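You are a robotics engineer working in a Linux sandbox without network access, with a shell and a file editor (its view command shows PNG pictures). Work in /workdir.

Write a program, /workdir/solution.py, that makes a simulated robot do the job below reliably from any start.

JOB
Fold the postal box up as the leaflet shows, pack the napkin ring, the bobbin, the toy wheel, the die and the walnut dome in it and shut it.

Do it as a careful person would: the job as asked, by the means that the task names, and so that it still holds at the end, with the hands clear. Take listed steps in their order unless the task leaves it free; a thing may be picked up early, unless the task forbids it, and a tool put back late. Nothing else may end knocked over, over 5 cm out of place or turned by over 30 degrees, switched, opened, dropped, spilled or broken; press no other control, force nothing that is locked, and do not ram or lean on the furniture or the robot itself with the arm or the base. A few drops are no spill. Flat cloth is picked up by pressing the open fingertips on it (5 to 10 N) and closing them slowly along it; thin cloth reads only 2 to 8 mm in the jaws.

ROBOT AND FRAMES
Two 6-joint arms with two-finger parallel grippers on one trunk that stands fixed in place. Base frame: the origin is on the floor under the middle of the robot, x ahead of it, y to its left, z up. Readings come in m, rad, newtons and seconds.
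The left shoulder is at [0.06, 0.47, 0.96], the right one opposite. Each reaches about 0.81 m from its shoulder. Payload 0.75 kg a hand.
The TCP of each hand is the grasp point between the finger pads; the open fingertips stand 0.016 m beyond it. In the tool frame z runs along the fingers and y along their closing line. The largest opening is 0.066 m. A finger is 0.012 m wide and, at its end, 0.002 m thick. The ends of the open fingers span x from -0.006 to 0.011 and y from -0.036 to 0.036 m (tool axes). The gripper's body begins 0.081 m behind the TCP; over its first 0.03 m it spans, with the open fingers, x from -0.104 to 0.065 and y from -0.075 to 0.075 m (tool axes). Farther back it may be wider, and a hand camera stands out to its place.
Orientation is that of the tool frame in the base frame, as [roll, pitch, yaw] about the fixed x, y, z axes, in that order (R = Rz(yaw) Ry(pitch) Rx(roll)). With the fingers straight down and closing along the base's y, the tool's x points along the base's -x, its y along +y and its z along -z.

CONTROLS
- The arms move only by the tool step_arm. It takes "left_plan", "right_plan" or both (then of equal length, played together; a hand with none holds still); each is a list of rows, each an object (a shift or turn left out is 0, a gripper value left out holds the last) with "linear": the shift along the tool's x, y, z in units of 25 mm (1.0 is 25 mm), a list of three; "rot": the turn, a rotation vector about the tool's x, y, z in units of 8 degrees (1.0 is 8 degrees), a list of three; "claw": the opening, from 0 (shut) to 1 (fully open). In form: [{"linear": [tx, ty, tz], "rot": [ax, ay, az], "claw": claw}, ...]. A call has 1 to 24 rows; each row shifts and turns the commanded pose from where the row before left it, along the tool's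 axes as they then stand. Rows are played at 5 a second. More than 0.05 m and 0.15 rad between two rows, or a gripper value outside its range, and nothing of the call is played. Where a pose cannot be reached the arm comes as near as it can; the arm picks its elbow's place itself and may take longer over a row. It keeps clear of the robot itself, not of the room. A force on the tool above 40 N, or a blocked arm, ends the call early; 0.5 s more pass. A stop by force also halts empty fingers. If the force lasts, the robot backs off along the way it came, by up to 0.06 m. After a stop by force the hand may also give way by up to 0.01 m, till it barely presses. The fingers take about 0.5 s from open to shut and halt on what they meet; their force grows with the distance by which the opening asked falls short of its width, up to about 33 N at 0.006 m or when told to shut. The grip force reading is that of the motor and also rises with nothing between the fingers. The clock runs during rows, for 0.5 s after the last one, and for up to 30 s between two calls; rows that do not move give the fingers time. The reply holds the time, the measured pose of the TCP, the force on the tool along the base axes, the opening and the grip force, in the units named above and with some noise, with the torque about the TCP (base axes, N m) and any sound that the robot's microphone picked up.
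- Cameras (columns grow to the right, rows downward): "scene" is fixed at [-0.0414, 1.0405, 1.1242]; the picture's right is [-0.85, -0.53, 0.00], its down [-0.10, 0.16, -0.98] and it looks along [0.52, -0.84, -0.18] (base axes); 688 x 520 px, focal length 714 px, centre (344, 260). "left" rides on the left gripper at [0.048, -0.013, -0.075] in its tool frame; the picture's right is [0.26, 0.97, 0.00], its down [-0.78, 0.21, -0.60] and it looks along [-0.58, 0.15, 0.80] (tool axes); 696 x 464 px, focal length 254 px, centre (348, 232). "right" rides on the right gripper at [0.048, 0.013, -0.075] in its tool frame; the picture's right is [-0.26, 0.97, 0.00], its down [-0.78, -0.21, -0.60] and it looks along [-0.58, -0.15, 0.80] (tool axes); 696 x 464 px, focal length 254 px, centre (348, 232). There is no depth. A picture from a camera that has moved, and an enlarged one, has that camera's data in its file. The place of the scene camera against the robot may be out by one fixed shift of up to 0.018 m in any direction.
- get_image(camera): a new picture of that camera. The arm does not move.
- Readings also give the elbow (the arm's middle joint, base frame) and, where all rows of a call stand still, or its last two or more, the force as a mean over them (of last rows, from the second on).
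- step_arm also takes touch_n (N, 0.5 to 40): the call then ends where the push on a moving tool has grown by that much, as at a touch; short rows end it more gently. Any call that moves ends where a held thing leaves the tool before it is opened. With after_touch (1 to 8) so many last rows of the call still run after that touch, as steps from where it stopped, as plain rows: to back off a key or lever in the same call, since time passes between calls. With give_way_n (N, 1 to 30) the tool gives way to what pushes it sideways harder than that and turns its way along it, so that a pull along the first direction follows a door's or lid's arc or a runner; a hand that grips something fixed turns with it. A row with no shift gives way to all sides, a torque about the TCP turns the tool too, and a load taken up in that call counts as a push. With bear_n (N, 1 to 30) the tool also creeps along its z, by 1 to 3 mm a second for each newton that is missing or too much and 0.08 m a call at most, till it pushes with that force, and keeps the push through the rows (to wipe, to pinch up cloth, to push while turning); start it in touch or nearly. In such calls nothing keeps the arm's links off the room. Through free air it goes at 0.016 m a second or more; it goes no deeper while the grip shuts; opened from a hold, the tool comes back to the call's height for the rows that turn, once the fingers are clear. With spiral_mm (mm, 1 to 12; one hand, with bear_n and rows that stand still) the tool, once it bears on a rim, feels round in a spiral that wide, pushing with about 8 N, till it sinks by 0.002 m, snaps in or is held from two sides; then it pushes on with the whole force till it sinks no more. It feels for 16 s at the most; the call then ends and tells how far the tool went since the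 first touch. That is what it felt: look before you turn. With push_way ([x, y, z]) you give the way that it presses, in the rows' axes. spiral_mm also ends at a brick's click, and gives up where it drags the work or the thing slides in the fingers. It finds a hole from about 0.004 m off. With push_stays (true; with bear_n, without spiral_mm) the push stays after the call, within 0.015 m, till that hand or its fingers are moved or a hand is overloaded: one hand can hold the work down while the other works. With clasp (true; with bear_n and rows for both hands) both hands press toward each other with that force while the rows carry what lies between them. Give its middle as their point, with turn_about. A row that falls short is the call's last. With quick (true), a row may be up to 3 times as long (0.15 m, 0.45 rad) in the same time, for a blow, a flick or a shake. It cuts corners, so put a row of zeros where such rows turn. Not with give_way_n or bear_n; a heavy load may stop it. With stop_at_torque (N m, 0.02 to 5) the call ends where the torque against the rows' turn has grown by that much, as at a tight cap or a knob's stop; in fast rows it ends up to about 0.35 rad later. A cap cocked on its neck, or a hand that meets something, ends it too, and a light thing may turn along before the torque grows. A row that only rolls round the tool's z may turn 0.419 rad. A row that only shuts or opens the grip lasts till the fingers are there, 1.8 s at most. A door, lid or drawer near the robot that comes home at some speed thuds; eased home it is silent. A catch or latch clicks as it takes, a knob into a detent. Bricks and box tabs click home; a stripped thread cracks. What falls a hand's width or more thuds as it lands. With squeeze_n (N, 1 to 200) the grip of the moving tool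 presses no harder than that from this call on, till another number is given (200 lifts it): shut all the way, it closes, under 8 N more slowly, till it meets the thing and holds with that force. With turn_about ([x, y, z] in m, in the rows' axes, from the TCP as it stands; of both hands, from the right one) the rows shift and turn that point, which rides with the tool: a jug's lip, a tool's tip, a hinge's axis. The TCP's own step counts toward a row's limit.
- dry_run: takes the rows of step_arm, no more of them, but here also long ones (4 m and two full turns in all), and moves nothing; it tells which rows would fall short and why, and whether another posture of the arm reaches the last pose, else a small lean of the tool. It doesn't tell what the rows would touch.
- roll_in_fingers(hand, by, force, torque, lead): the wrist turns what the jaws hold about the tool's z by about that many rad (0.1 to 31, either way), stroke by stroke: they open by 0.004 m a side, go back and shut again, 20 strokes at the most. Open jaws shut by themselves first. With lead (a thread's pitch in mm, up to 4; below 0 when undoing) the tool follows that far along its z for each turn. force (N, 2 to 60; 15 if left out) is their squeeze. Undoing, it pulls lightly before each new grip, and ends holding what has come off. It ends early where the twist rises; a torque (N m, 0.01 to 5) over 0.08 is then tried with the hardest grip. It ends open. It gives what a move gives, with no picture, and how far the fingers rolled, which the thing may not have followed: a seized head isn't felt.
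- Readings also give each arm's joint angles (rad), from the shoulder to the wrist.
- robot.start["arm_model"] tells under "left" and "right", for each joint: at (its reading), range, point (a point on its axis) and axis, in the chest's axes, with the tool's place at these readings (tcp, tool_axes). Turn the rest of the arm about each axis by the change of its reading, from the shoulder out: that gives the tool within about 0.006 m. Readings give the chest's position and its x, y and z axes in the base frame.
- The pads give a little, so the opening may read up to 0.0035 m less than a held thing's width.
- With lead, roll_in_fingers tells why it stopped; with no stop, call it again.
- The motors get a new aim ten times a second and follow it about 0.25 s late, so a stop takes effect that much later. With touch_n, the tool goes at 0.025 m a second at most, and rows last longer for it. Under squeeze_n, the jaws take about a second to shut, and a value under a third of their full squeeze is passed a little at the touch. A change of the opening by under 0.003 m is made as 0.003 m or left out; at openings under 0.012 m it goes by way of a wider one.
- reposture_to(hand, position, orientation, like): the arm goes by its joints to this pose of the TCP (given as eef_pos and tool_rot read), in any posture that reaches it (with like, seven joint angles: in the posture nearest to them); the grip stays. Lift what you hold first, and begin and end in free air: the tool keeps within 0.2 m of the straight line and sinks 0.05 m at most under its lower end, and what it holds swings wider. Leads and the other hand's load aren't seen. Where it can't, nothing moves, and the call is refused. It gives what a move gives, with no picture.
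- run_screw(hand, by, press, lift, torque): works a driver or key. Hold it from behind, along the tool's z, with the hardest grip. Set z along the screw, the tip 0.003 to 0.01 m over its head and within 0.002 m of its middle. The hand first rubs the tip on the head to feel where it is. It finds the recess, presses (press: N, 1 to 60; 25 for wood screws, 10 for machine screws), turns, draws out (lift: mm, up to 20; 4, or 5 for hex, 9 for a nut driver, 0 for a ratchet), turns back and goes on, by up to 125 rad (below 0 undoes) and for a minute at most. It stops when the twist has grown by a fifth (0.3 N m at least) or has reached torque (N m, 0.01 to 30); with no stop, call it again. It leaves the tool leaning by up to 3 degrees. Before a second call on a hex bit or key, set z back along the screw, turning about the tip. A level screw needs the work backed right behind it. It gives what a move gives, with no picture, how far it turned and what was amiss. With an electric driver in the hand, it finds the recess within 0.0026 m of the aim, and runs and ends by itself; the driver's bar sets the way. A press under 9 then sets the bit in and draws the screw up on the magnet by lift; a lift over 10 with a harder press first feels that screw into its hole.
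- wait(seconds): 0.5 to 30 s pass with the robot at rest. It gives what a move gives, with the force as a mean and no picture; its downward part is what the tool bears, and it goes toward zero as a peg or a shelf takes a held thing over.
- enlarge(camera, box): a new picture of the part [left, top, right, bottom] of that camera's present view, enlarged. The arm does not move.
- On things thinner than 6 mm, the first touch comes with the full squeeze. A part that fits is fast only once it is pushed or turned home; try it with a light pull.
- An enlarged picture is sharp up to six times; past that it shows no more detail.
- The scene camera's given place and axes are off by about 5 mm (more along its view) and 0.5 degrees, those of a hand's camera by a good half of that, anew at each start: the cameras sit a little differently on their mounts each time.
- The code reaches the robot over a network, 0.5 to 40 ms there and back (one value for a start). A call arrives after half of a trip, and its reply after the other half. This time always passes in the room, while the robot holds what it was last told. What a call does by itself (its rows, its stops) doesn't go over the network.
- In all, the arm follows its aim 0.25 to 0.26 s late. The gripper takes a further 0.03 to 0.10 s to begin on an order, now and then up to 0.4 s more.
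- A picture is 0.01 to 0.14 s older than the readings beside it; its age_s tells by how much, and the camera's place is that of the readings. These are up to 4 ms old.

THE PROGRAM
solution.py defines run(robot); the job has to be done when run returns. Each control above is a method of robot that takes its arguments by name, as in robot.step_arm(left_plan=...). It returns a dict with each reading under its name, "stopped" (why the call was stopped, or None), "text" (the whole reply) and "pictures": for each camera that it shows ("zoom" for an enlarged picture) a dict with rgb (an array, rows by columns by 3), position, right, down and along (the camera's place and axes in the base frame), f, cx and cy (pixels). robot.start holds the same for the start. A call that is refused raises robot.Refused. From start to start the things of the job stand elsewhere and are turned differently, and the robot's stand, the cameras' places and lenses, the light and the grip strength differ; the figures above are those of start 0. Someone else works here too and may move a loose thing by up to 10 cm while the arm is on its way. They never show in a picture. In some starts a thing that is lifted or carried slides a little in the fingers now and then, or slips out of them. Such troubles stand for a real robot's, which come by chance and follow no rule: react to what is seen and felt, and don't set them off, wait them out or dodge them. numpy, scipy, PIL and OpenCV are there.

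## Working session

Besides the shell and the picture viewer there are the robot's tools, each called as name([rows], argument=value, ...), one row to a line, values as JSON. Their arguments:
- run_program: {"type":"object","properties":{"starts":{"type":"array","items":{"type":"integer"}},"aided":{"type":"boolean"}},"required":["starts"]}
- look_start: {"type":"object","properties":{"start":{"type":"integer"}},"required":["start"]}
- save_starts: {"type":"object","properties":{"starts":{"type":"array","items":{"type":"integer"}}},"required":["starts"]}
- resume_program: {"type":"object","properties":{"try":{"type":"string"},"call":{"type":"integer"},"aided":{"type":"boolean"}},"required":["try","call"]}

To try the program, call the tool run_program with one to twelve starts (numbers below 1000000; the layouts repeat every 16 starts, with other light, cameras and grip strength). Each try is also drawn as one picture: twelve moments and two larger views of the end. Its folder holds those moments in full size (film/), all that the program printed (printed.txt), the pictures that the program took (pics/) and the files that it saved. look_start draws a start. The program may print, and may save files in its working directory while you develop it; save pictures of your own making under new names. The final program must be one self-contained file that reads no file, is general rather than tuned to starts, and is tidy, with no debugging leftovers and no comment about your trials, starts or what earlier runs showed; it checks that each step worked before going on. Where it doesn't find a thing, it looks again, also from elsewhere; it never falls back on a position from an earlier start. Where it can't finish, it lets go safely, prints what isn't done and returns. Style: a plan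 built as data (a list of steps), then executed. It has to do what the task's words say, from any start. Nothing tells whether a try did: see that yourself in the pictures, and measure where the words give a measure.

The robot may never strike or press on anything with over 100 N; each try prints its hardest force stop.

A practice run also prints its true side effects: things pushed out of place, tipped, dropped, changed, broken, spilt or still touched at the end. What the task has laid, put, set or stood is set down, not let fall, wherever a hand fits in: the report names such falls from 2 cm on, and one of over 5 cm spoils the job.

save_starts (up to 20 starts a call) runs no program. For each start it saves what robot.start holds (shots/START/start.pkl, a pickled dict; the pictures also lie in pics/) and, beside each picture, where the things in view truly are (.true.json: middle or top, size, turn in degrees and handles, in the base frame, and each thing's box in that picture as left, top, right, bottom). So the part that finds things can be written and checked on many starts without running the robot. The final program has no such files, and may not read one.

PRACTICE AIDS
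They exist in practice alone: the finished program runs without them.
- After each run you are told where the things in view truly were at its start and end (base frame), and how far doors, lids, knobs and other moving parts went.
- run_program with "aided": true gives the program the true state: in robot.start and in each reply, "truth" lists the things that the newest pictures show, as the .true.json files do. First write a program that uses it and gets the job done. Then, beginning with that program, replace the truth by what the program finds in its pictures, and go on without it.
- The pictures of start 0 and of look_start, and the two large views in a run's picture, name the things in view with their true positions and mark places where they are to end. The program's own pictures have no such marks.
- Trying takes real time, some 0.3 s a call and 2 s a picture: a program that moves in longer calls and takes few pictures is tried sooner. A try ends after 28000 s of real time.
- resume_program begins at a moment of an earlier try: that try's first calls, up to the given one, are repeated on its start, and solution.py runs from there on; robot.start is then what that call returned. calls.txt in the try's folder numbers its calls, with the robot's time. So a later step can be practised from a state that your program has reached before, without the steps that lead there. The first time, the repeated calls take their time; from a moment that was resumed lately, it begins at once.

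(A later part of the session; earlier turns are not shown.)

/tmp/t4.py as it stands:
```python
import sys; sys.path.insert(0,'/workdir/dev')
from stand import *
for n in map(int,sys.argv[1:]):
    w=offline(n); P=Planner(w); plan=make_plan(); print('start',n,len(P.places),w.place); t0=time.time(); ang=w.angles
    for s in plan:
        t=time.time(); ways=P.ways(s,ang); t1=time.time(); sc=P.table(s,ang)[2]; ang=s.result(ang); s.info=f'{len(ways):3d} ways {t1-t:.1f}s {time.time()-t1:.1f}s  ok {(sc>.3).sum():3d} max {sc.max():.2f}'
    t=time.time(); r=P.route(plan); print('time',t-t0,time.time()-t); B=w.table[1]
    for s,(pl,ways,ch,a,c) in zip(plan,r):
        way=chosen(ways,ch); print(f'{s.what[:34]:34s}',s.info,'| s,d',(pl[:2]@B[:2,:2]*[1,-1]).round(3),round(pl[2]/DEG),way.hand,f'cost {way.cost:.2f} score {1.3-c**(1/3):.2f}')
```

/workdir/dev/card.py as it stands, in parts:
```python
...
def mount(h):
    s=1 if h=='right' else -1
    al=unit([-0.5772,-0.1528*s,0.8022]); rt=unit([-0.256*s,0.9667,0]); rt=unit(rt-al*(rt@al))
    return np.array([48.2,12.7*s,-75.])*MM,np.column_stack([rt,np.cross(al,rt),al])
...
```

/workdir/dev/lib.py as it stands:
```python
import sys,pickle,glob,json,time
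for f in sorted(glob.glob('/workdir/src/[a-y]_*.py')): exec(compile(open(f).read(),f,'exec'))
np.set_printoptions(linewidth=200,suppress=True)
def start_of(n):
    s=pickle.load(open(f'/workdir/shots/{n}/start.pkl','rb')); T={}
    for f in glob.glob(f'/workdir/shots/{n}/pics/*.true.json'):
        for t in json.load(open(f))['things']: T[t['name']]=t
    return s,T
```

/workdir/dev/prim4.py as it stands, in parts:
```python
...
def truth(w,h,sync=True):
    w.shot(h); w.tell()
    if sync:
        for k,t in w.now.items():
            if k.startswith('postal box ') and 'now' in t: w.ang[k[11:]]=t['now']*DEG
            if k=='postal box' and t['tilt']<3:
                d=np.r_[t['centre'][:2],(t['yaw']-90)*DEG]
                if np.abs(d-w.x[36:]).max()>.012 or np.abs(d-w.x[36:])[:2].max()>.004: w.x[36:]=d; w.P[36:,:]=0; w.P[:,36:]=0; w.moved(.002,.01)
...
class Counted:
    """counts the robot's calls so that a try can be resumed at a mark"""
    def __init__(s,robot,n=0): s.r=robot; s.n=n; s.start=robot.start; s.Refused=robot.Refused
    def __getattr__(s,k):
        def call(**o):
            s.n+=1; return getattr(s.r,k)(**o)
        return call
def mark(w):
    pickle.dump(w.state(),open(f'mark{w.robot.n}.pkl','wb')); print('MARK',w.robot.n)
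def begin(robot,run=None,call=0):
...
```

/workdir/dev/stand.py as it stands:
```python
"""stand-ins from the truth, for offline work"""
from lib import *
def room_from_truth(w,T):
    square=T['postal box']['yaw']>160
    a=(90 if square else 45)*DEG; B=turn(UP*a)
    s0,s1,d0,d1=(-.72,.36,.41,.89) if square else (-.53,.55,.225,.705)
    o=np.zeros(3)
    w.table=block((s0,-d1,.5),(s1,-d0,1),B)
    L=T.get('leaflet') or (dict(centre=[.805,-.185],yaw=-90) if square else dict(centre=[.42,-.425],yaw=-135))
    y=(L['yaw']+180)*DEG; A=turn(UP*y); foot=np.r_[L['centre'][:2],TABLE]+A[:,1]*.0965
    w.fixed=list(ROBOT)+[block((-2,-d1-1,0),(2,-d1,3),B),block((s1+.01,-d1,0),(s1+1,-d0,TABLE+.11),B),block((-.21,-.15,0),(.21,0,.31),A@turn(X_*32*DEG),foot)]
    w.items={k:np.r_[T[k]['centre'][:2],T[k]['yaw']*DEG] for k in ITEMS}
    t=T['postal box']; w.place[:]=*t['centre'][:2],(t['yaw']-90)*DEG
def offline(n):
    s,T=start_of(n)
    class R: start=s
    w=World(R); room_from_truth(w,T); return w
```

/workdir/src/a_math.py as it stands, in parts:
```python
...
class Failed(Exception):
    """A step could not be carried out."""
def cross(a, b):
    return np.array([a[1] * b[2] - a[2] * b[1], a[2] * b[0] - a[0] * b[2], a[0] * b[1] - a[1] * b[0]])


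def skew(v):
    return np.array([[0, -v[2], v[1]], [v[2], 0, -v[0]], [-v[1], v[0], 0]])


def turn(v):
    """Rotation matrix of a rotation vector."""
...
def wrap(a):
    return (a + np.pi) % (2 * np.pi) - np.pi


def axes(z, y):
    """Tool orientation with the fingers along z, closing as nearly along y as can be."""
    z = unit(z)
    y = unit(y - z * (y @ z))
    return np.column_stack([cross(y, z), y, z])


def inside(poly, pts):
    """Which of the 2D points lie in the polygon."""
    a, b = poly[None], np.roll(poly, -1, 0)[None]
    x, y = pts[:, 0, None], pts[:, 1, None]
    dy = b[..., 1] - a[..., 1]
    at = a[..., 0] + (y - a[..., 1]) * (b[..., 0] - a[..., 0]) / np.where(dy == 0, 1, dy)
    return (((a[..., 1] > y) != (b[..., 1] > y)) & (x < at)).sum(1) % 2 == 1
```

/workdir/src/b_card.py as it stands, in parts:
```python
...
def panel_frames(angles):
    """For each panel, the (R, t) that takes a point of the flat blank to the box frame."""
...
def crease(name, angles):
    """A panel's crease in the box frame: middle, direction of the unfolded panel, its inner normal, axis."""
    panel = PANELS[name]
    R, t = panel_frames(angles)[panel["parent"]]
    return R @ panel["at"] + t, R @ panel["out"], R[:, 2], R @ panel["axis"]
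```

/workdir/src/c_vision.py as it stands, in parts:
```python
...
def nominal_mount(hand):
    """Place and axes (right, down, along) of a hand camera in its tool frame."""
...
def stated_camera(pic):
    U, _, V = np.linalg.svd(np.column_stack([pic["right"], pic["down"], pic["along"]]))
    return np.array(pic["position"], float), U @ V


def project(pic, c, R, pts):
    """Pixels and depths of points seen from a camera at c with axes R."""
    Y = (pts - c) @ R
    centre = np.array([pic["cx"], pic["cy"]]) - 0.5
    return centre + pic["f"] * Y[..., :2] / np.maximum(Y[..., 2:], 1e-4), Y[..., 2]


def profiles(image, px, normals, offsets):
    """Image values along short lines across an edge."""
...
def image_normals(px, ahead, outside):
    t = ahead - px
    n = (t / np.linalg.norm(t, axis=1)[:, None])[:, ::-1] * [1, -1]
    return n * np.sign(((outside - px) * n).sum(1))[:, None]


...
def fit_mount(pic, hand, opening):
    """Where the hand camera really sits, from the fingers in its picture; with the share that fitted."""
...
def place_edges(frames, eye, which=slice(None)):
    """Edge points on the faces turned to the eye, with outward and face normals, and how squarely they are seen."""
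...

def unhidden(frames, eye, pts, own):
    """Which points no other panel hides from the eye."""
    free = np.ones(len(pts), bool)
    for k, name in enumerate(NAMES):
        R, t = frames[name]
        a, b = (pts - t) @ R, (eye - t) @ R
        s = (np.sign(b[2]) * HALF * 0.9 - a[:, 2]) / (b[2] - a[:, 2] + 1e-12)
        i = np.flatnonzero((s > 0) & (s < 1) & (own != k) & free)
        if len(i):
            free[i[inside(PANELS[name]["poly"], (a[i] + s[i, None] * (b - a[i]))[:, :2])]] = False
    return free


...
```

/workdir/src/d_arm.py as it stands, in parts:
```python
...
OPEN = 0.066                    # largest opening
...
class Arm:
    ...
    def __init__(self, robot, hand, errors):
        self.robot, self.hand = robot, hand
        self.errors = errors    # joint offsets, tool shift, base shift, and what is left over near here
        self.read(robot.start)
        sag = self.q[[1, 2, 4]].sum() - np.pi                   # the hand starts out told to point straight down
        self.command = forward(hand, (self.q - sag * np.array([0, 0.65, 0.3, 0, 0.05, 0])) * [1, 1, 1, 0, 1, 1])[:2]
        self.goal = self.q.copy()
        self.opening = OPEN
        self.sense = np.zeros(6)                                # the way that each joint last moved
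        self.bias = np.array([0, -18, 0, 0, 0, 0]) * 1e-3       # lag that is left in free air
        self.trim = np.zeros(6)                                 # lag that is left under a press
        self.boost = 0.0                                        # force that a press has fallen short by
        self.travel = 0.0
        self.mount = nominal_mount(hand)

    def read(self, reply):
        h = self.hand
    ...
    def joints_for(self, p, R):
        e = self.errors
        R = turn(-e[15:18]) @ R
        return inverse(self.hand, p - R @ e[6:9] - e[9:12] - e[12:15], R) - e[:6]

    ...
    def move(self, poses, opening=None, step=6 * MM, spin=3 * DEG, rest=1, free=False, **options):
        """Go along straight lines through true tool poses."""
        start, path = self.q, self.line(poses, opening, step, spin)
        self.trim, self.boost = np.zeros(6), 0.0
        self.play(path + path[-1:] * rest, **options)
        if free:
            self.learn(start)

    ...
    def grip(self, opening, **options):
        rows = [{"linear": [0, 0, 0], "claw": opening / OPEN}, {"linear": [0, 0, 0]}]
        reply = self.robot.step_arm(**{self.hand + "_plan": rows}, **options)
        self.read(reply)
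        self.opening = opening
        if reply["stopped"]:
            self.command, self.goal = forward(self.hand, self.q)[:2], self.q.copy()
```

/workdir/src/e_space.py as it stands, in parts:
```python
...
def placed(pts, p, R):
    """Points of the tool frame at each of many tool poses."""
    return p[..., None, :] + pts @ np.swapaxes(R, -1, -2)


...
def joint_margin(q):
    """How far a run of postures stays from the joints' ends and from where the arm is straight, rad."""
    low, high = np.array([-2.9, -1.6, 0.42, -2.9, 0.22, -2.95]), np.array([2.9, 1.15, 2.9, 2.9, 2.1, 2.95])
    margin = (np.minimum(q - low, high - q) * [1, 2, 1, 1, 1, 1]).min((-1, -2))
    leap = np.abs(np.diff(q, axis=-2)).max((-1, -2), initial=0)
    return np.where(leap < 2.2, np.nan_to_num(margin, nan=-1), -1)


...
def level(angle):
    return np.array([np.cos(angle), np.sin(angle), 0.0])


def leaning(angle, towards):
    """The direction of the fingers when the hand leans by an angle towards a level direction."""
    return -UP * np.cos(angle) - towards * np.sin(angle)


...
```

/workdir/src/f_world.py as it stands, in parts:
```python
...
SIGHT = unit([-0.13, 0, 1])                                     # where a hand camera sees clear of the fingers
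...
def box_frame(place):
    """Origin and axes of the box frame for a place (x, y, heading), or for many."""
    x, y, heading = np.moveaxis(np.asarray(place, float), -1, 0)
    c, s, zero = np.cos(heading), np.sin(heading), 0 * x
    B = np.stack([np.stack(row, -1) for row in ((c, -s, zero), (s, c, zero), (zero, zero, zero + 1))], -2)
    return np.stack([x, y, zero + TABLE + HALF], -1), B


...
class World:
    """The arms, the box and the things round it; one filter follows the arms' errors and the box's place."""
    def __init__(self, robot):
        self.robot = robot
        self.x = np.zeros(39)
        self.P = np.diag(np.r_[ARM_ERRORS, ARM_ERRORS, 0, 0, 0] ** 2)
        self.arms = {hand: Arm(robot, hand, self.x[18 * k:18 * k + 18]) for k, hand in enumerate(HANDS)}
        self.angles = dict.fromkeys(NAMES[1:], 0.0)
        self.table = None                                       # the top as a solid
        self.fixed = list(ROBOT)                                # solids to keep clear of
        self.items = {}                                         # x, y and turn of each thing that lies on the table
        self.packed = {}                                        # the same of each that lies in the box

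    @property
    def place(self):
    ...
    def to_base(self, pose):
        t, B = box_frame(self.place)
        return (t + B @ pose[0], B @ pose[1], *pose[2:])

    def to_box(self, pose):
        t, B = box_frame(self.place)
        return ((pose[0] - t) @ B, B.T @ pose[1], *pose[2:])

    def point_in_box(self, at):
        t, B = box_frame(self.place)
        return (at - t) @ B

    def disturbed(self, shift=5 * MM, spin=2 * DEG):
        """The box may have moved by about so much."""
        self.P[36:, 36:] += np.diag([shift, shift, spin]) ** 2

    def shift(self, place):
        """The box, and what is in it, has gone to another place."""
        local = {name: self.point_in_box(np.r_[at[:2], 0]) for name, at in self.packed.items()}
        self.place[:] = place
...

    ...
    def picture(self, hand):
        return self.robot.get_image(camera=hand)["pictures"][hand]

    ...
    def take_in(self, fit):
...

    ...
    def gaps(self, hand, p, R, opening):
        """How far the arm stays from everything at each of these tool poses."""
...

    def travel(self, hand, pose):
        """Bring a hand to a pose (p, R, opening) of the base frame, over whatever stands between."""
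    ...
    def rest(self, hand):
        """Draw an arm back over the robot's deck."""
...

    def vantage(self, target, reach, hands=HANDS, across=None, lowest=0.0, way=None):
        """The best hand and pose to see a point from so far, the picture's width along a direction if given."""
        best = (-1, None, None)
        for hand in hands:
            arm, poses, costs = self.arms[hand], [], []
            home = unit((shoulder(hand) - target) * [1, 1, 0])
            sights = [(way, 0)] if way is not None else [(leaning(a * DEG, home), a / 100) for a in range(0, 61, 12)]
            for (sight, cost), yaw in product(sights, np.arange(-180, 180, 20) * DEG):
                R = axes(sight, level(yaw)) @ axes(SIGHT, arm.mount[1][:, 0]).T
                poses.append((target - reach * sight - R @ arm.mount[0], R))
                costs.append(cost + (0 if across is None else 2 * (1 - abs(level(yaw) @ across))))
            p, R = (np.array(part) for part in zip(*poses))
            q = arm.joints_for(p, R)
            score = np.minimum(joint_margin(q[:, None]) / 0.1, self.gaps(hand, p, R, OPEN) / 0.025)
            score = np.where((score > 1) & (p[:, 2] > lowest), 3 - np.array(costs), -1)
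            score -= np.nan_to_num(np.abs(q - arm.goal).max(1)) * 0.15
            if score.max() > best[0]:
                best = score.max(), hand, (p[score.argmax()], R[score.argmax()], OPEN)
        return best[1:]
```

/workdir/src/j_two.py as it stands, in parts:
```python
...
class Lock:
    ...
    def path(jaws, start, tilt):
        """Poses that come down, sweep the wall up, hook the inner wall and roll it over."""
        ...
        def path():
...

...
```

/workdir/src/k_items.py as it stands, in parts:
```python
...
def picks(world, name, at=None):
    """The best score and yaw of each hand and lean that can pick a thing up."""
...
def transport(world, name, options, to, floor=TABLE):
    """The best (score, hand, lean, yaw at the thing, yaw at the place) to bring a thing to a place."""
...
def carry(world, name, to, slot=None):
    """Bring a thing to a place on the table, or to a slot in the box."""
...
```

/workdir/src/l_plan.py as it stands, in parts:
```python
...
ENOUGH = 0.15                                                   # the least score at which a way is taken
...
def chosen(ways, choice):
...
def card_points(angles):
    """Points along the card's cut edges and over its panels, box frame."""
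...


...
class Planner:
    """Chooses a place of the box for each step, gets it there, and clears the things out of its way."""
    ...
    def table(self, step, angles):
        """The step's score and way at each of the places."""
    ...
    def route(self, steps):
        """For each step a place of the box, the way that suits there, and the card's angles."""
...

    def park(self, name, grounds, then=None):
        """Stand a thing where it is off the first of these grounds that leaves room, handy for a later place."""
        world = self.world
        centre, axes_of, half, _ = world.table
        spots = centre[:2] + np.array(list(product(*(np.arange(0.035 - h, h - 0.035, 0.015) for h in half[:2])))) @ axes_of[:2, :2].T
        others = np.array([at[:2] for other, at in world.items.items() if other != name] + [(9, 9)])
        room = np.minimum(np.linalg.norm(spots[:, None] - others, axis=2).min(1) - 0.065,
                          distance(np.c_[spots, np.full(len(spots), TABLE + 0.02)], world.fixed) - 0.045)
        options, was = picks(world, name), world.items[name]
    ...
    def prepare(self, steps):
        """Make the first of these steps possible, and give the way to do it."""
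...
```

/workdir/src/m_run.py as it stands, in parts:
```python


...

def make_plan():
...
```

View /tmp/m.png

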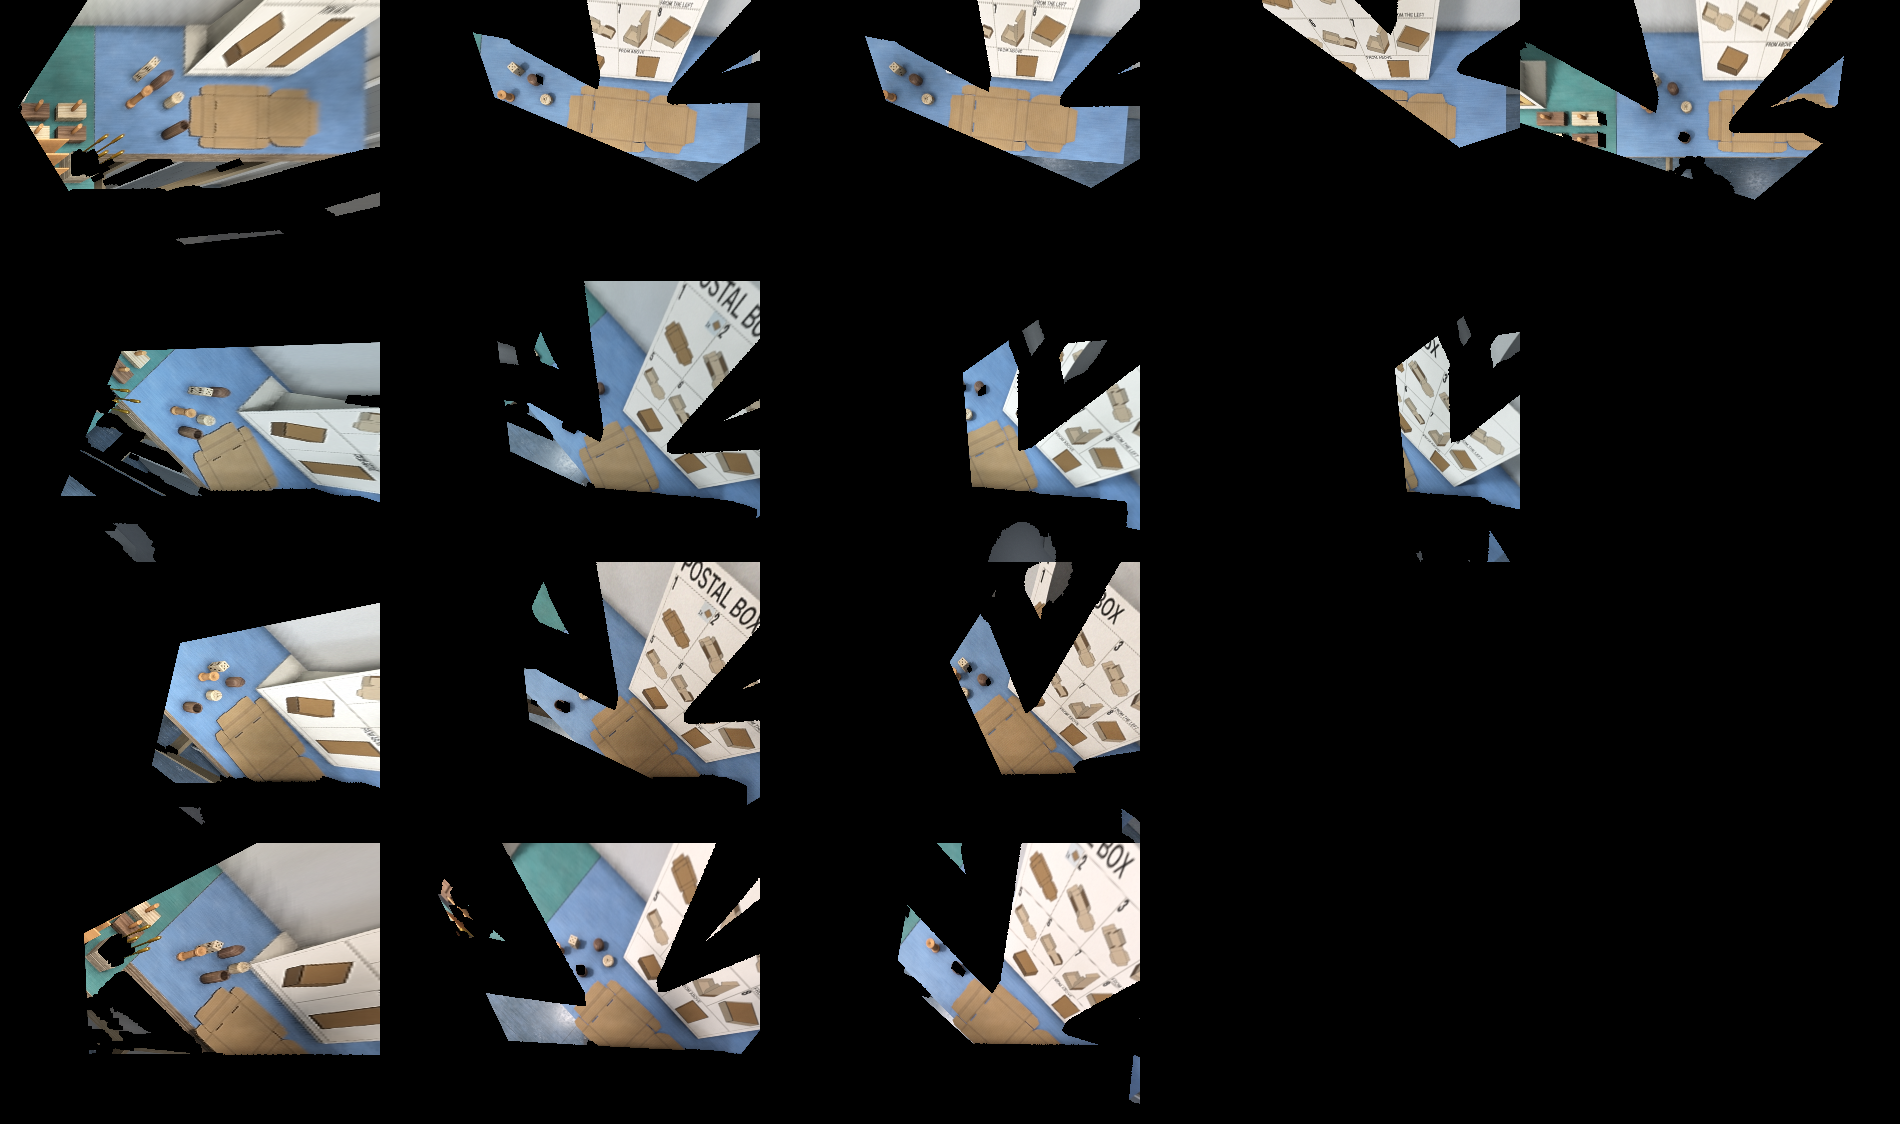

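```bash
cd /workdir; python3 - <<'E'
import re
p='src/c_vision.py'; s=open(p).read()
a=s.index('def unhidden(')
s=s[:a]+'''def covered(frames, eye, pts, own):
    """Which points another panel hides from the eye, and which have one behind them."""
    hidden, backed = np.zeros((2, len(pts)), bool)
    for k, name in enumerate(NAMES):
        R, t = frames[name]
        a, b = (pts - t) @ R, (eye - t) @ R
        s = (np.sign(b[2]) * HALF * 0.9 - a[:, 2]) / (b[2] - a[:, 2] + 1e-12)
        hit = (s < 1) & (own != k) & inside(PANELS[name]["poly"], (a + s[:, None] * (b - a))[:, :2])
        hidden, backed = hidden | hit & (s > 0), backed | hit & (s <= 0)
    return hidden, backed


class View:
    """A picture prepared for fitting the card's edges."""

    def __init__(self, pic):
        self.pic = pic
        rgb = pic["rgb"].astype("f4")
        self.card = cv2.GaussianBlur(rgb[..., 0] - 0.5 * rgb[..., 2], (0, 0), 0.6)
        self.warmth = cv2.GaussianBlur((rgb[..., 0] - rgb[..., 2]) / (rgb.sum(2) + 20), (0, 0), 1)
        black = (rgb.max(2) < 75) & (rgb[..., 0] - rgb[..., 2] < 8 + 0.2 * rgb[..., 0])
        parts = cv2.connectedComponents(cv2.morphologyEx(black.astype("u1"), cv2.MORPH_OPEN, np.ones((7, 7), "u1")))[1]
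        black = np.isin(parts, np.r_[parts[0], parts[-1], parts[:, 0], parts[:, -1]]) & (parts > 0)
        self.robot = cv2.dilate(black.astype("u1"), np.ones((9, 9), "u1")).astype("f4")

    def edges(self, c, R, angles, which=slice(None)):
        """The edge points in sight: indices, pixels, outward normals in the picture, and whether card lies behind."""
        frames, i = panel_frames(angles), np.arange(len(EDGE_AT))[which]
        pts, out, face, facing = place_edges(frames, c, i)
        px, depth = project(self.pic, c, R, pts)
        size = np.array(self.card.shape[::-1])
        k = np.flatnonzero((facing > 0.12) & (depth > 0.02) & (px > 4).all(1) & (px < size - 5).all(1))
        k = k[self.robot[px[k, 1].astype(int), px[k, 0].astype(int)] == 0]
        hidden, backed = covered(frames, c, pts[k] + out[k] * MM, EDGE_PANEL[i[k]])
        k = k[~hidden]
        ahead = project(self.pic, c, R, pts[k] + np.cross(face[k], out[k]) * MM)[0]
        normals = image_normals(px[k], ahead, project(self.pic, c, R, pts[k] + out[k] * MM)[0])
        return i[k], px[k], normals, backed[~hidden]

    def steps(self, px, n, reach):
        """How strongly the card ends at each offset across the given edge points."""
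        offsets = np.arange(-reach - 1, reach + 1.1, 0.25)
        values = profiles(self.card, px, n, offsets)
        offsets = offsets[4:-4]
        return offsets, (values[:, :-8] - values[:, 8:]) * (profiles(self.robot, px, n, offsets) < 0.5)

    def slopes(self, c, R, angles, free, i, n):
        """Pixels of edge points, and how they move along their normals with the camera's pose and the free angles."""
        pts = place_edges(panel_frames(angles), c, i)[0]
        px, depth = project(self.pic, c, R, pts)
        slope = np.c_[n, -(n * ((pts - c) @ R)[:, :2]).sum(1) / depth] * (self.pic["f"] / depth)[:, None] @ R.T
        columns = [-slope, -np.cross(pts - c, slope)]
        for name in free:
            at, _, _, axis = crease(name, angles)
            moved = np.isin(EDGE_PANEL[i], CARRIED[name])
            columns.append(((np.cross(axis, pts - at) * slope).sum(1) * moved)[:, None])
        return px, np.hstack(columns)

    def doubt(self, c, R, angles, free):
        """How uncertain a picture from there would leave the free angles and the box's place, in degrees and mm."""
        i, _, n, backed = self.edges(c, R, angles, slice(None, None, 3))
        J = self.slopes(c, R, angles, free, i, n)[1] * np.where(backed, 0.08, 0.3)[:, None]
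        J = J * np.r_[[MM] * 3, [DEG] * (3 + len(free))]
        cov = np.linalg.inv(J.T @ J + np.diag(np.r_[8, 8, 2, 0.4, 0.4, 3, [10] * len(free)] ** -2.0))
        lever = np.c_[np.eye(3), skew(c) * DEG / MM]
        return np.sqrt(np.trace(cov[6:, 6:])) + 0.5 * np.sqrt(np.trace(lever @ cov[:6, :6] @ lever.T))

    def fit(self, c, R, angles, free, prior, reaches):
        """Refine the camera's pose in the box frame and the free angles; prior is their covariance."""
        angles, x, info = dict(angles), np.zeros(len(prior)), np.linalg.inv(prior)
        for reach in reaches:
            i, px, n, backed = self.edges(c, R, angles)
            i, px, n = i[~backed], px[~backed], n[~backed]
            if len(i) < 8:
                return None
            offsets, drop = self.steps(px, n, reach)
            j = (np.minimum(drop, 60) * np.exp(-0.72 * (offsets / reach) ** 2)).argmax(1)
            row = np.arange(len(j))
            for _ in range(10):
                on = drop[row, np.minimum(j + 1, len(offsets) - 1)] > drop[row, j]
                j = j + on - (~on & (drop[row, np.maximum(j - 1, 0)] > drop[row, j]))
            edge, trust = px + n * offsets[j][:, None], np.clip((drop[row, j] - 6) / 15, 0, 1)
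            for _ in range(4):
                px, J = self.slopes(c, R, angles, free, i, n)
                miss = ((edge - px) * n).sum(1)
                weight = trust / (1 + (5 * miss / reach) ** 2) ** 2 / (1 + reach / 4) ** 2
                normal = J.T @ (J * weight[:, None]) + info
                d = np.linalg.solve(normal, J.T @ (weight * miss) - info @ x)
                x, c, R = x + d, c + d[:3], turn(d[3:6]) @ R
                for name, change in zip(free, d[6:]):
                    angles[name] = angles.get(name, 0.0) + change
        good = (np.abs(miss) < 1.5) & (trust > 0.3)
        return dict(c=c, R=R, angles=angles, x=x, cov=np.linalg.inv(normal), good=good, panel=EDGE_PANEL[i])
'''
open(p,'w').write(s)

p='src/f_world.py'; s=open(p).read()
a=s.index('    def vantage(')
s=s[:a]+'''    def vantages(self, hand, target, reach, tilts, lowest=0.0):
        """Tool poses from which a hand's camera sees a point from so far, with how far the joints have to go."""
        arm = self.arms[hand]
        sights = [leaning(tilt * DEG, level(side * DEG)) for tilt in tilts for side in range(0, 360, 30 if tilt else 360)]
        clear = axes(SIGHT, arm.mount[1][:, 0]).T
        R = np.array([axes(sight, level(yaw * DEG)) @ clear for sight in sights for yaw in range(0, 360, 20)])
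        p = target - reach * R @ SIGHT - R @ arm.mount[0]
        q = arm.joints_for(p, R)
        far = (np.abs(q - arm.goal) * [1, 1, 1, 0.5, 0.5, 0.5]).max(1)
        i = np.flatnonzero((joint_margin(q[:, None]) > 0.08) & (p[:, 2] > lowest))
        i = i[self.gaps(hand, p[i], R[i], OPEN) > 0.025] if len(i) else i
        return [((p[k], R[k], OPEN), far[k]) for k in i[np.argsort(far[i])]]

    # ---- looking at the box

    def look(self, hand, free=()):
        """Check and refine the box's place from where the hand is."""
        view = View(self.picture(hand))
        fit = self.fit(hand, view, free, spread=3 * DEG)
        seen(self, hand, fit, free)
        if fit and fit["good"].mean() > 0.55:
            self.take_in(fit)

    def inspect(self, hand, free=()):
        """Look at the box from where its edges tell most about its place and these panels' angles."""
        arm, frames, options = self.arms[hand], panel_frames(self.angles), []
        pts = place_edges(frames, UP, np.isin(EDGE_PANEL, CARRIED[free[-1]] if free else range(8)))[0]
        target = self.to_base((pts.mean(0) * 0.8, np.eye(3)))[0]
        for reach in (0.22, 0.3):
            near = self.vantages(hand, target, reach, (0, 18, 36, 52))[:90]
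            for pose, far in near[:10] + near[10::3]:
                camera = self.to_box((pose[0] + pose[1] @ arm.mount[0], pose[1] @ arm.mount[1]))
                options.append((arm.view.doubt(*camera, self.angles, free) + 0.8 * far, pose))
        if not options:
            raise Failed(f"the {hand} hand can't see the box")
        self.travel(hand, min(options, key=lambda option: option[0])[1])
        measure(self, hand, free, min(option[0] for option in options))
'''
open(p,'w').write(s)

p='src/d_arm.py'; s=open(p).read()
s=s.replace("""        self.mount = nominal_mount(hand)
""","""        self.mount = nominal_mount(hand)
        self.view = None                                        # a view with the open fingers in it
""")
open(p,'w').write(s)

p='src/k_items.py'; s=open(p).read()
s+='''
    def do(self, world, way, planner):
        world.slots = world.slots if world.packed else way.slots
        slot = world.slots[self.name]
        to = world.to_base((np.r_[slot, 0], np.eye(3)))[0]

        def onward(name):
            choice = transport(world, name, picks(world, name), to, TABLE + 2 * HALF)
            return choice[0] if choice else -1

        if onward(self.name) < ENOUGH / 2:
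            planner.park(self.name, [planner.ground()], onward)
        carry(world, self.name, to, slot)
'''
open(p,'w').write(s)
p='src/l_plan.py'; s=open(p).read()
s=s.replace('''    def park(self, name, grounds''','''    def ground(self):
        """The table's ground that the card takes up where it lies."""
        card = card_points(self.world.angles)
        return cKDTree(placed(card[card[:, 2] < 0.04], *box_frame(self.world.place))[:, :2])

    def park(self, name, grounds''')
open(p,'w').write(s)
p='src/f_world.py'; s=open(p).read()
s=s.replace("""        self.packed = {}                                        # the same of each that lies in the box
""","""        self.packed = {}                                        # the same of each that lies in the box
        self.slots = {}                                         # where each is to lie there, box frame
""")
open(p,'w').write(s)
p='dev/stand.py'; s=open(p).read()
s=s.replace("T['postal box']['yaw']>160","abs(T['postal box']['yaw'])>160").replace("(t['yaw']-90)*DEG","wrap((t['yaw']-90)*DEG)")
open(p,'w').write(s)
E
python3 /tmp/t4.py 14
```

```text
start 14 1342 [ 0.531      -0.196       1.65806279]
time 13.636111497879028 0.43623805046081543
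fold the right side to 24 degrees  114 ways 0.0s 0.2s  ok 398 max 1.30 | s,d [-0.34  0.51] 91 right cost 0.00 score 1.30
fold the right side to 55 degrees  114 ways 0.1s 0.2s  ok 383 max 1.30 | s,d [-0.34  0.51] 91 right cost 0.00 score 1.30
fold the right side to 84 degrees   84 ways 0.1s 0.2s  ok 425 max 1.30 | s,d [-0.34  0.51] 91 right cost 0.00 score 1.30
fold the left side to 24 degrees   114 ways 0.1s 0.2s  ok 125 max 1.24 | s,d [-0.34  0.51] 91 right cost 0.16 score 1.14
fold the left side to 55 degrees   114 ways 0.1s 0.2s  ok 149 max 1.30 | s,d [-0.34  0.51] 91 right cost 0.06 score 1.24
fold the left side to 84 degrees    84 ways 0.1s 0.2s  ok 250 max 1.30 | s,d [-0.34  0.51] 91 right cost 0.06 score 1.24
turn the right front ear in          2 ways 0.0s 0.1s  ok 683 max 1.30 | s,d [-0.34  0.51] 91 right cost 0.00 score 1.30
turn the left front ear in           2 ways 0.0s 0.0s  ok 167 max 1.30 | s,d [-0.34  0.51] 91 right cost 0.00 score 1.18
turn the right back ear in           2 ways 0.0s 0.1s  ok 665 max 1.30 | s,d [-0.34  0.51] 91 right cost 0.00 score 1.30
turn the left back ear in            2 ways 0.0s 0.0s  ok 214 max 1.30 | s,d [-0.34  0.51] 91 right cost 0.00 score 1.30
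fold the inner wall to 16 degrees   16 ways 0.0s 0.1s  ok 536 max 1.30 | s,d [-0.34  0.51] 91 right cost 0.00 score 1.30
fold the inner wall to 52 degrees   16 ways 0.0s 0.1s  ok 488 max 1.30 | s,d [-0.34  0.51] 91 right cost 0.00 score 1.30
fold the front wall to 13 degrees   14 ways 0.0s 0.1s  ok 713 max 1.30 | s,d [-0.34  0.51] 91 right cost 0.00 score 1.30
lock the front wall                 34 ways 1.3s 1.5s  ok  75 max 1.18 | s,d [-0.065  0.51 ] 91 left cost 0.13 score 0.88
fold the right lid wing to 50 degr 114 ways 0.1s 0.2s  ok 349 max 1.30 | s,d [-0.065  0.51 ] 91 right cost 0.21 score 1.09
fold the right lid wing to 88 degr  78 ways 0.1s 0.2s  ok 416 max 1.30 | s,d [-0.065  0.51 ] 91 right cost 0.00 score 1.30
fold the left lid wing to 50 degre  90 ways 0.1s 0.2s  ok 189 max 1.16 | s,d [-0.065  0.51 ] 91 right cost 0.35 score 0.68
fold the left lid wing to 88 degre  78 ways 0.1s 0.2s  ok 284 max 1.30 | s,d [-0.065  0.51 ] 91 right cost 0.16 score 1.14
fold the lid flap to 50 degrees     86 ways 0.1s 0.2s  ok 576 max 1.30 | s,d [-0.065  0.51 ] 91 right cost 0.00 score 1.30
fold the lid flap to 94 degrees     74 ways 0.1s 0.2s  ok 612 max 1.30 | s,d [-0.065  0.51 ] 91 right cost 0.00 score 1.30
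lift the lid                        60 ways 2.4s 1.3s  ok 118 max 1.18 | s,d [-0.065  0.51 ] 91 right cost 0.00 score 0.79
raise the back wall                 20 ways 0.6s 0.5s  ok 163 max 1.27 | s,d [-0.065  0.51 ] 91 right cost 0.00 score 0.79
pack the napkin ring                40 ways 0.2s 0.2s  ok 850 max 1.30 | s,d [-0.065  0.51 ] 91 right cost 0.46 score 0.84
pack the bobbin                     40 ways 0.0s 0.0s  ok 850 max 1.30 | s,d [-0.065  0.51 ] 91 right cost 0.46 score 0.84
pack the toy wheel                  40 ways 0.0s 0.0s  ok 850 max 1.30 | s,d [-0.065  0.51 ] 91 right cost 0.46 score 0.84
pack the die                        40 ways 0.0s 0.0s  ok 850 max 1.30 | s,d [-0.065  0.51 ] 91 right cost 0.46 score 0.84
pack the walnut dome                40 ways 0.0s 0.0s  ok 850 max 1.30 | s,d [-0.065  0.51 ] 91 right cost 0.46 score 0.84
shut the lid                        20 ways 1.0s 0.9s  ok 127 max 1.18 | s,d [-0.065  0.51 ] 91 right cost 0.07 score 1.18
```

```bash
cd /workdir; cat >> src/m_run.py <<'E'


def let_go(world):
    """After a mishap: take the weight off, open the fingers and lift the hands clear."""
    for arm in world.arms.values():
        try:
            p, R = arm.pose()
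            if arm.tip()[2] < TABLE + 0.1 or arm.width < 0.03:
                arm.grip(min(OPEN, arm.width + 0.014), squeeze_n=200)
                arm.move([(p + UP * 0.02, R), (p + UP * 0.08, R)], step=12 * MM)
        except (Failed, world.robot.Refused) as trouble:
            print(f"While letting go: {trouble}.")


def carry_out(world, planner, steps):
    """Do the first of these steps, and try again till the pictures show it done."""
    step = steps[0]
    for _ in range(step.tries):
        if step.done(world):
            return
        try:
            way = planner.prepare(steps)
            if not way.role:
                world.rest(HANDS[way.hand == "left"])
            step.do(world, way, *[planner] * isinstance(step, Pack))
        except (Failed, world.robot.Refused) as trouble:
            print(f"Trying to {step.what}: {trouble}.")
            let_go(world)
            world.find_box()
    if not step.done(world):
        raise Failed(f"could not {step.what}")
E
cat > dev/rig.py <<'E'
from lib import *
import lib, traceback
from stand import room_from_truth
class Counted:
    """counts the robot's calls so that a try can be resumed at a mark"""
    def __init__(s,robot,n=0): s.r=robot; s.n=n; s.start=robot.start; s.Refused=robot.Refused; s.truth={}; s.clock=0
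    def __getattr__(s,k):
        if k.startswith('_'): raise AttributeError(k)
        def call(**o):
            s.n+=1; r=getattr(s.r,k)(**o); s.clock=r.get('clock',s.clock)
            if r.get('pictures'): s.truth={t['name']:t for t in r.get('truth',[])}; TRUE.update(s.truth)
            for l in r['text'].split('\n'):
                if re.search('(?i)sound|microphone|click|thud|crack',l): print('   SOUND',s.n,l[:100])
            if r.get('stopped'): print('   STOP',s.n,r['stopped'][:120])
            return r
        return call
LAST={}; SHOTS=[]; TRUE={}; OPT=dict(level=1,sync=True,scene=False)
def tell(w):
    d={k[11:]:round(t['now']) for k,t in w.robot.truth.items() if 'now' in t}
    for k,t in w.robot.truth.items():
        if k=='postal box': d['box']=(*t['centre'][:2],(t['yaw']-90)%360,t['tilt'])
        if k in ITEMS: d[k]=(*t['centre'],t['tilt'])
    def differs(a,b): return a!=b if np.isscalar(a) or np.isscalar(b) else (np.abs(np.subtract(a,b))>([.0025,.0025,1.5 if a[2]>1 else .002,1.5])).any()
    ch={k:v for k,v in d.items() if differs(LAST.get(k,0),v)}; LAST.update(ch)
    if ch: print('   T',w.robot.n,str(ch).replace("'",''))
_picture=World.picture
def picture(w,hand):
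    pic=_picture(w,hand); n=w.robot.n
    cv2.imwrite(f'p{n:04d}.png',pic['rgb'][...,::-1]); a=w.arms[hand]
    SHOTS.append(dict(n=n,hand=hand,pic={k:v for k,v in pic.items() if k!='rgb'},cam=w.camera(hand),x=w.x.copy(),P=w.P.copy(),angles=dict(w.angles),q=a.q.copy(),width=a.width,mount=a.mount,travel=a.travel,truth=dict(TRUE),shown=list(w.robot.truth),tag=sys._getframe(1).f_code.co_name,step=OPT.get('step'),items=pickle.loads(pickle.dumps((w.items,w.packed)))))
    tell(w); return pic
World.picture=picture
def true_angles(w): return {**w.angles,**{k[11:]:t['now']*DEG for k,t in TRUE.items() if 'now' in t and k[11:] in PANELS}}
def true_place(): t=TRUE['postal box']; return np.r_[t['centre'][:2],wrap((t['yaw']-90)*DEG)]
def scene_shot(w):
    pic=OPT['scenepic']; c,R=stated_camera(pic); t,B=box_frame(w.place)
    px,d=project(pic,c,R,t+B@(-.04,0,.06)); h=pic['f']*.17/d
    box=[int(max(0,px[0]-h*1.3)),int(max(0,px[1]-h)),int(min(688,px[0]+h*1.3)),int(min(520,px[1]+h))]
    z=w.robot.enlarge(camera='scene',box=box)['pictures']['zoom']; cv2.imwrite(f's{w.robot.n:04d}.png',z['rgb'][...,::-1]); tell(w)
def note(w,arm,tag,level=1):
    t=[(w.point_in_box(arm.tip(f))/MM).round(1) for f in (1,-1)]; g=arm.pose(arm.goal); p=arm.pose()
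    B=box_frame(w.place)[1]
    print(f'  {w.robot.n} {tag}: {arm.hand[0]} tips {t[0]} {t[1]} lag {((g[0]-p[0])@B/MM).round(1)} F {(arm.force@B).round()} w {arm.width/MM:.1f}/{arm.opening/MM:.1f} sq {arm.squeeze:.0f}'.replace('  ',' ').replace('  ',' '))
    if level>1 and OPT['level']>1:
        if OPT['scene']: scene_shot(w)
        else: w.picture(arm.hand)
def report(w,route):
    B=w.table[1]; f=lambda pl:f'{(pl[:2]@B[:2,:2]*[1,-1]).round(3)} {pl[2]/DEG:.0f}'
    pl,ways,ch,_,c=route[0]; way=chosen(ways,ch)
    print(f'  route from {f(w.place)} ->',f(pl) if (pl!=w.place).any() else 'here',way.hand,f'cost {way.cost:.2f} score {1.3-c**(1/3):.2f}',{k:v for k,v in way.__dict__.items() if k in('most','flip','tilt','grip','top','figures')},(way.jaws.flip,way.jaws.lean) if hasattr(way,'jaws') else '')
def seen(w,hand,fit,free):
    if fit is None: print('  look: no fit'); return
    ta=true_angles(w); x=w.x+fit['gain']@fit['x'][:6]; e=x[36:]-true_place()
    print(f"  {w.robot.n} look {hand[0]} n {len(fit['good'])} good {fit['good'].mean():.2f} dx {(fit['x'][:3]/MM).round(1)} err {(e[:2]/MM).round(1)} {wrap(e[2])/DEG:.1f}",{k:(round(fit['angles'][k]/DEG),round(ta[k]/DEG)) for k in free} or '')
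def measure(w,hand,free,doubt):
    view=View(w.picture(hand)); SHOTS[-1]['free']=list(free); w.angles=true_angles(w)
    if np.linalg.norm((true_place()-w.place)[:2])>.015: print('  SYNC place'); w.shift(true_place())
    fit=w.fit(hand,view,free); print(f'  doubt {doubt:.1f}',end=''); seen(w,hand,fit,free)
    if fit and fit['good'].mean()>.55: w.take_in(fit)
    w.angles=true_angles(w)
def spot(w,hand,name):
    w.picture(hand); SHOTS[-1]['name']=name; t=TRUE[name]; w.items[name]=np.r_[t['centre'][:2]+(w.place-true_place())[:2],t['yaw']*DEG]
def lost(w,name,at): print('LOST',name,at); raise SystemExit
def find_box(w): raise SystemExit
World.spot=spot; World.lost=lost; World.find_box=find_box
lib.note=note; lib.report=report; lib.seen=seen; lib.measure=measure
def state(w,k):
    d={k:v for k,v in w.__dict__.items() if k not in('robot','arms')}
    return pickle.dumps((d,{h:{k:v for k,v in a.__dict__.items() if k not in('robot','errors','view')} for h,a in w.arms.items()},LAST,TRUE,k))
def mark(w,k,extra=''):
    open(f'mark{w.robot.n}.pkl','wb').write(state(w,k)); print('MARK',w.robot.n,f'{w.robot.clock:.0f}s {time.time()-OPT["t0"]:.0f}s  [{k}]',extra); done()
def begin(robot,run=None,call=0,**opt):
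    sys.stdout=open('out.txt','w',buffering=1); OPT.update(opt,t0=time.time())
    w=World(Counted(robot,call)); k=0
    if run:
        d,arms,last,true,k=pickle.load(open(glob.glob(f'/workdir/runs/{run}*/mark{call}.pkl')[0],'rb'))
        w.x[:]=d.pop('x'); w.__dict__.update(d); LAST.update(last); TRUE.update(true)
        for h,a in w.arms.items(): a.__dict__.update(arms[h])
        pics=pickle.load(open(glob.glob(f'/workdir/runs/{run}*/pics.pkl')[0],'rb'))
    else: pics=robot.start['pictures']; TRUE.update({t['name']:t for t in robot.start.get('truth',[])})
    pickle.dump(pics,open('pics.pkl','wb')); OPT['scenepic']=pics['scene']
    for h,a in w.arms.items(): a.view=View(pics[h])
    return w,k
def truth_survey(w):
    pics=w.robot.start['pictures']
    for h,a in w.arms.items(): a.mount,g=fit_mount(pics[h],h,a.width); print(h,g)
    room_from_truth(w,TRUE); w.disturbed(.005,.02); w.rest('left'); w.inspect('right'); w.rest('right'); w.inspect('left')
def go(w,k0,k1=99,levels={}):
    plan=make_plan(); P=Planner(w)
    try:
        for k in range(k0,min(k1,len(plan))):
            OPT['step']=k; OPT['level']=levels.get(k,1); mark(w,k,plan[k].what); carry_out(w,P,plan[k:])
        mark(w,k+1,'end')
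    except (Exception,SystemExit): traceback.print_exc(file=sys.stdout,limit=-3)
    finally: done()
def done(): pickle.dump(SHOTS,open('shots.pkl','wb'))
E
cat > solution.py <<'E'
import sys; sys.path.insert(0,'/workdir/dev')
from rig import *
def run(robot):
    w,k=begin(robot); truth_survey(w); go(w,k,6,{2:2})
E
python3 - <<'E'
import sys; sys.path.insert(0,'/workdir/dev')
from rig import *
from stand import offline
w=offline(1); s,T=start_of(1)
for h,a in w.arms.items(): a.view=View(s['pictures'][h])
w.travel=lambda h,p: print(h,p[0].round(3),p[1][:,2].round(2)); lib.measure=lambda *a: print(a[1:])
for fr in ((),['right side'],['left side','left back ear']):
  for h in HANDS:
    t=time.time(); w.inspect(h,fr); print(time.time()-t)
E
```

```text
left [ 0.361 -0.008  0.849] [-0.42 -0.75 -0.51]
('left', (), np.float64(1.5551521920728328))
0.17855405807495117
right [ 0.352 -0.207  0.865] [-0.43  0.03 -0.9 ]
('right', (), np.float64(0.677593707020167))
0.33342409133911133
left [ 0.3   -0.049  0.843] [-0.44 -0.58 -0.68]
('left', ['right side'], np.float64(3.3793751961386684))
0.23937582969665527
right [ 0.301 -0.191  0.837] [-0.57  0.38 -0.73]
('right', ['right side'], np.float64(2.0559806318534544))
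0.3573927879333496
left [ 0.298 -0.131  0.854] [-0.39 -0.76 -0.52]
('left', ['left side', 'left back ear'], np.float64(4.39493957050032))
0.08379793167114258
right [ 0.271 -0.186  0.802] [-0.33 -0.77 -0.55]
('right', ['left side', 'left back ear'], np.float64(3.295105831262505))
0.33576059341430664
```

```bash
cd /workdir; sed -i 's/for reach in (0.22, 0.3):/for reach in (0.24, 0.32):/; s/(0, 18, 36, 52))\[:90\]/(0, 18, 36, 52), TABLE + 0.11)[:90]/' src/f_world.py
```

```text
(no output)
```

run_program(starts=[1], aided=true)

```text
start 1: the program ran to its end; ended at 122 s after 66 calls; force stops 1, the hardest at 43 N; side effects: none; picture: runs/064_start1/film.png
truly, at the start (base frame, m): postal box middle [0.262, -0.194, 0.741], turned 120.0 degrees; napkin ring middle [0.415, 0.015, 0.754], turned -128.0 degrees; postal box inside top [0.26, -0.195, 0.743], turned 120.0 degrees; bobbin middle [0.496, 0.049, 0.756], turned -125.0 degrees; toy wheel middle [0.463, -0.054, 0.75], turned -127.0 degrees; die middle [0.575, -0.016, 0.755], turned -102.0 degrees; walnut dome middle [0.571, -0.095, 0.754], turned -138.0 degrees; postal box front wall middle [0.356, -0.141, 0.741], turned to -0.0 degrees (shut 90.0, open 0.0); postal box left front ear middle [0.408, -0.229, 0.741], turned to -0.0 degrees (shut 90.0, open 0.0); postal box wall top middle [0.377, -0.129, 0.741], turned to -0.0 degrees (shut 90.0, open 0.0); postal box inner wall middle [0.399, -0.116, 0.741], turned to 0.0 degrees (shut 90.0, open 0.0); leaflet middle [0.423, -0.413, 0.873], turned -132.0 degrees; postal box left side middle [0.313, -0.284, 0.741], turned to 0.0 degrees (shut 90.0, open 0.0); postal box right front ear middle [0.306, -0.05, 0.741], turned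 to -0.0 degrees (shut 90.0, open 0.0); postal box right side middle [0.21, -0.105, 0.741], turned to 0.0 degrees (shut 90.0, open 0.0); postal box left back ear middle [0.219, -0.337, 0.741], turned to 0.0 degrees (shut 90.0, open 0.0)
truly, at the end (base frame, m): postal box middle [0.259, -0.186, 0.741], turned 120.0 degrees; napkin ring middle [0.415, 0.015, 0.754], turned -128.0 degrees; postal box inside top [0.258, -0.187, 0.743], turned 120.0 degrees; bobbin middle [0.496, 0.049, 0.756], turned -125.0 degrees; toy wheel middle [0.463, -0.054, 0.75], turned -127.0 degrees; die middle [0.575, -0.016, 0.755], turned -102.0 degrees; walnut dome middle [0.571, -0.095, 0.754], turned -138.0 degrees; postal box right side middle [0.208, -0.096, 0.742], turned to 0.2 degrees (shut 90.0, open 0.0); postal box right front ear middle [0.304, -0.042, 0.742], turned to 0.0 degrees (shut 90.0, open 0.0); postal box front wall middle [0.353, -0.132, 0.742], turned to 0.1 degrees (shut 90.0, open 0.0); postal box wall top middle [0.375, -0.12, 0.742], turned to -0.0 degrees (shut 90.0, open 0.0); postal box inner wall middle [0.396, -0.108, 0.742], turned to -0.0 degrees (shut 90.0, open 0.0); postal box back wall middle [0.165, -0.24, 0.742], turned to 0.0 degrees (shut 90.0, open 0.0); postal box left side middle [0.31, -0.275, 0.742], turned to 0.1 degrees (shut 90.0, open 0.0); postal box left front ear middle [0.406, -0.22, 0.742], turned to -0.0 degrees (shut 90.0, open 0.0); postal box left back ear middle [0.217, -0.329, 0.742], turned to 0.3 degrees (shut 90.0, open 0.0)
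truly, parts that move: postal box front wall turns from 90 (shut) to 0 (open) degrees: -0 at the start, -0 to 0.1 on the way, 0.1 at the end; postal box left front ear turns from 90 (shut) to 0 (open) degrees: -0 at the start, -0 to -0 on the way, -0 at the end; postal box wall top turns from 90 (shut) to 0 (open) degrees: -0 at the start, -0 to -0 on the way, -0 at the end; postal box inner wall turns from 90 (shut) to 0 (open) degrees: 0 at the start, 0 to 0 on the way, -0 at the end; postal box left side turns from 90 (shut) to 0 (open) degrees: 0 at the start, 0 to 0.1 on the way, 0.1 at the end; postal box right front ear turns from 90 (shut) to 0 (open) degrees: -0 at the start, -0 to -0 on the way, 0 at the end; postal box right side turns from 90 (shut) to 0 (open) degrees: 0 at the start, 0 to 14.6 on the way, 0.2 at the end; postal box left back ear turns from 90 (shut) to 0 (open) degrees: 0 at the start, 0 to 0.3 on the way, 0.3 at the end
```

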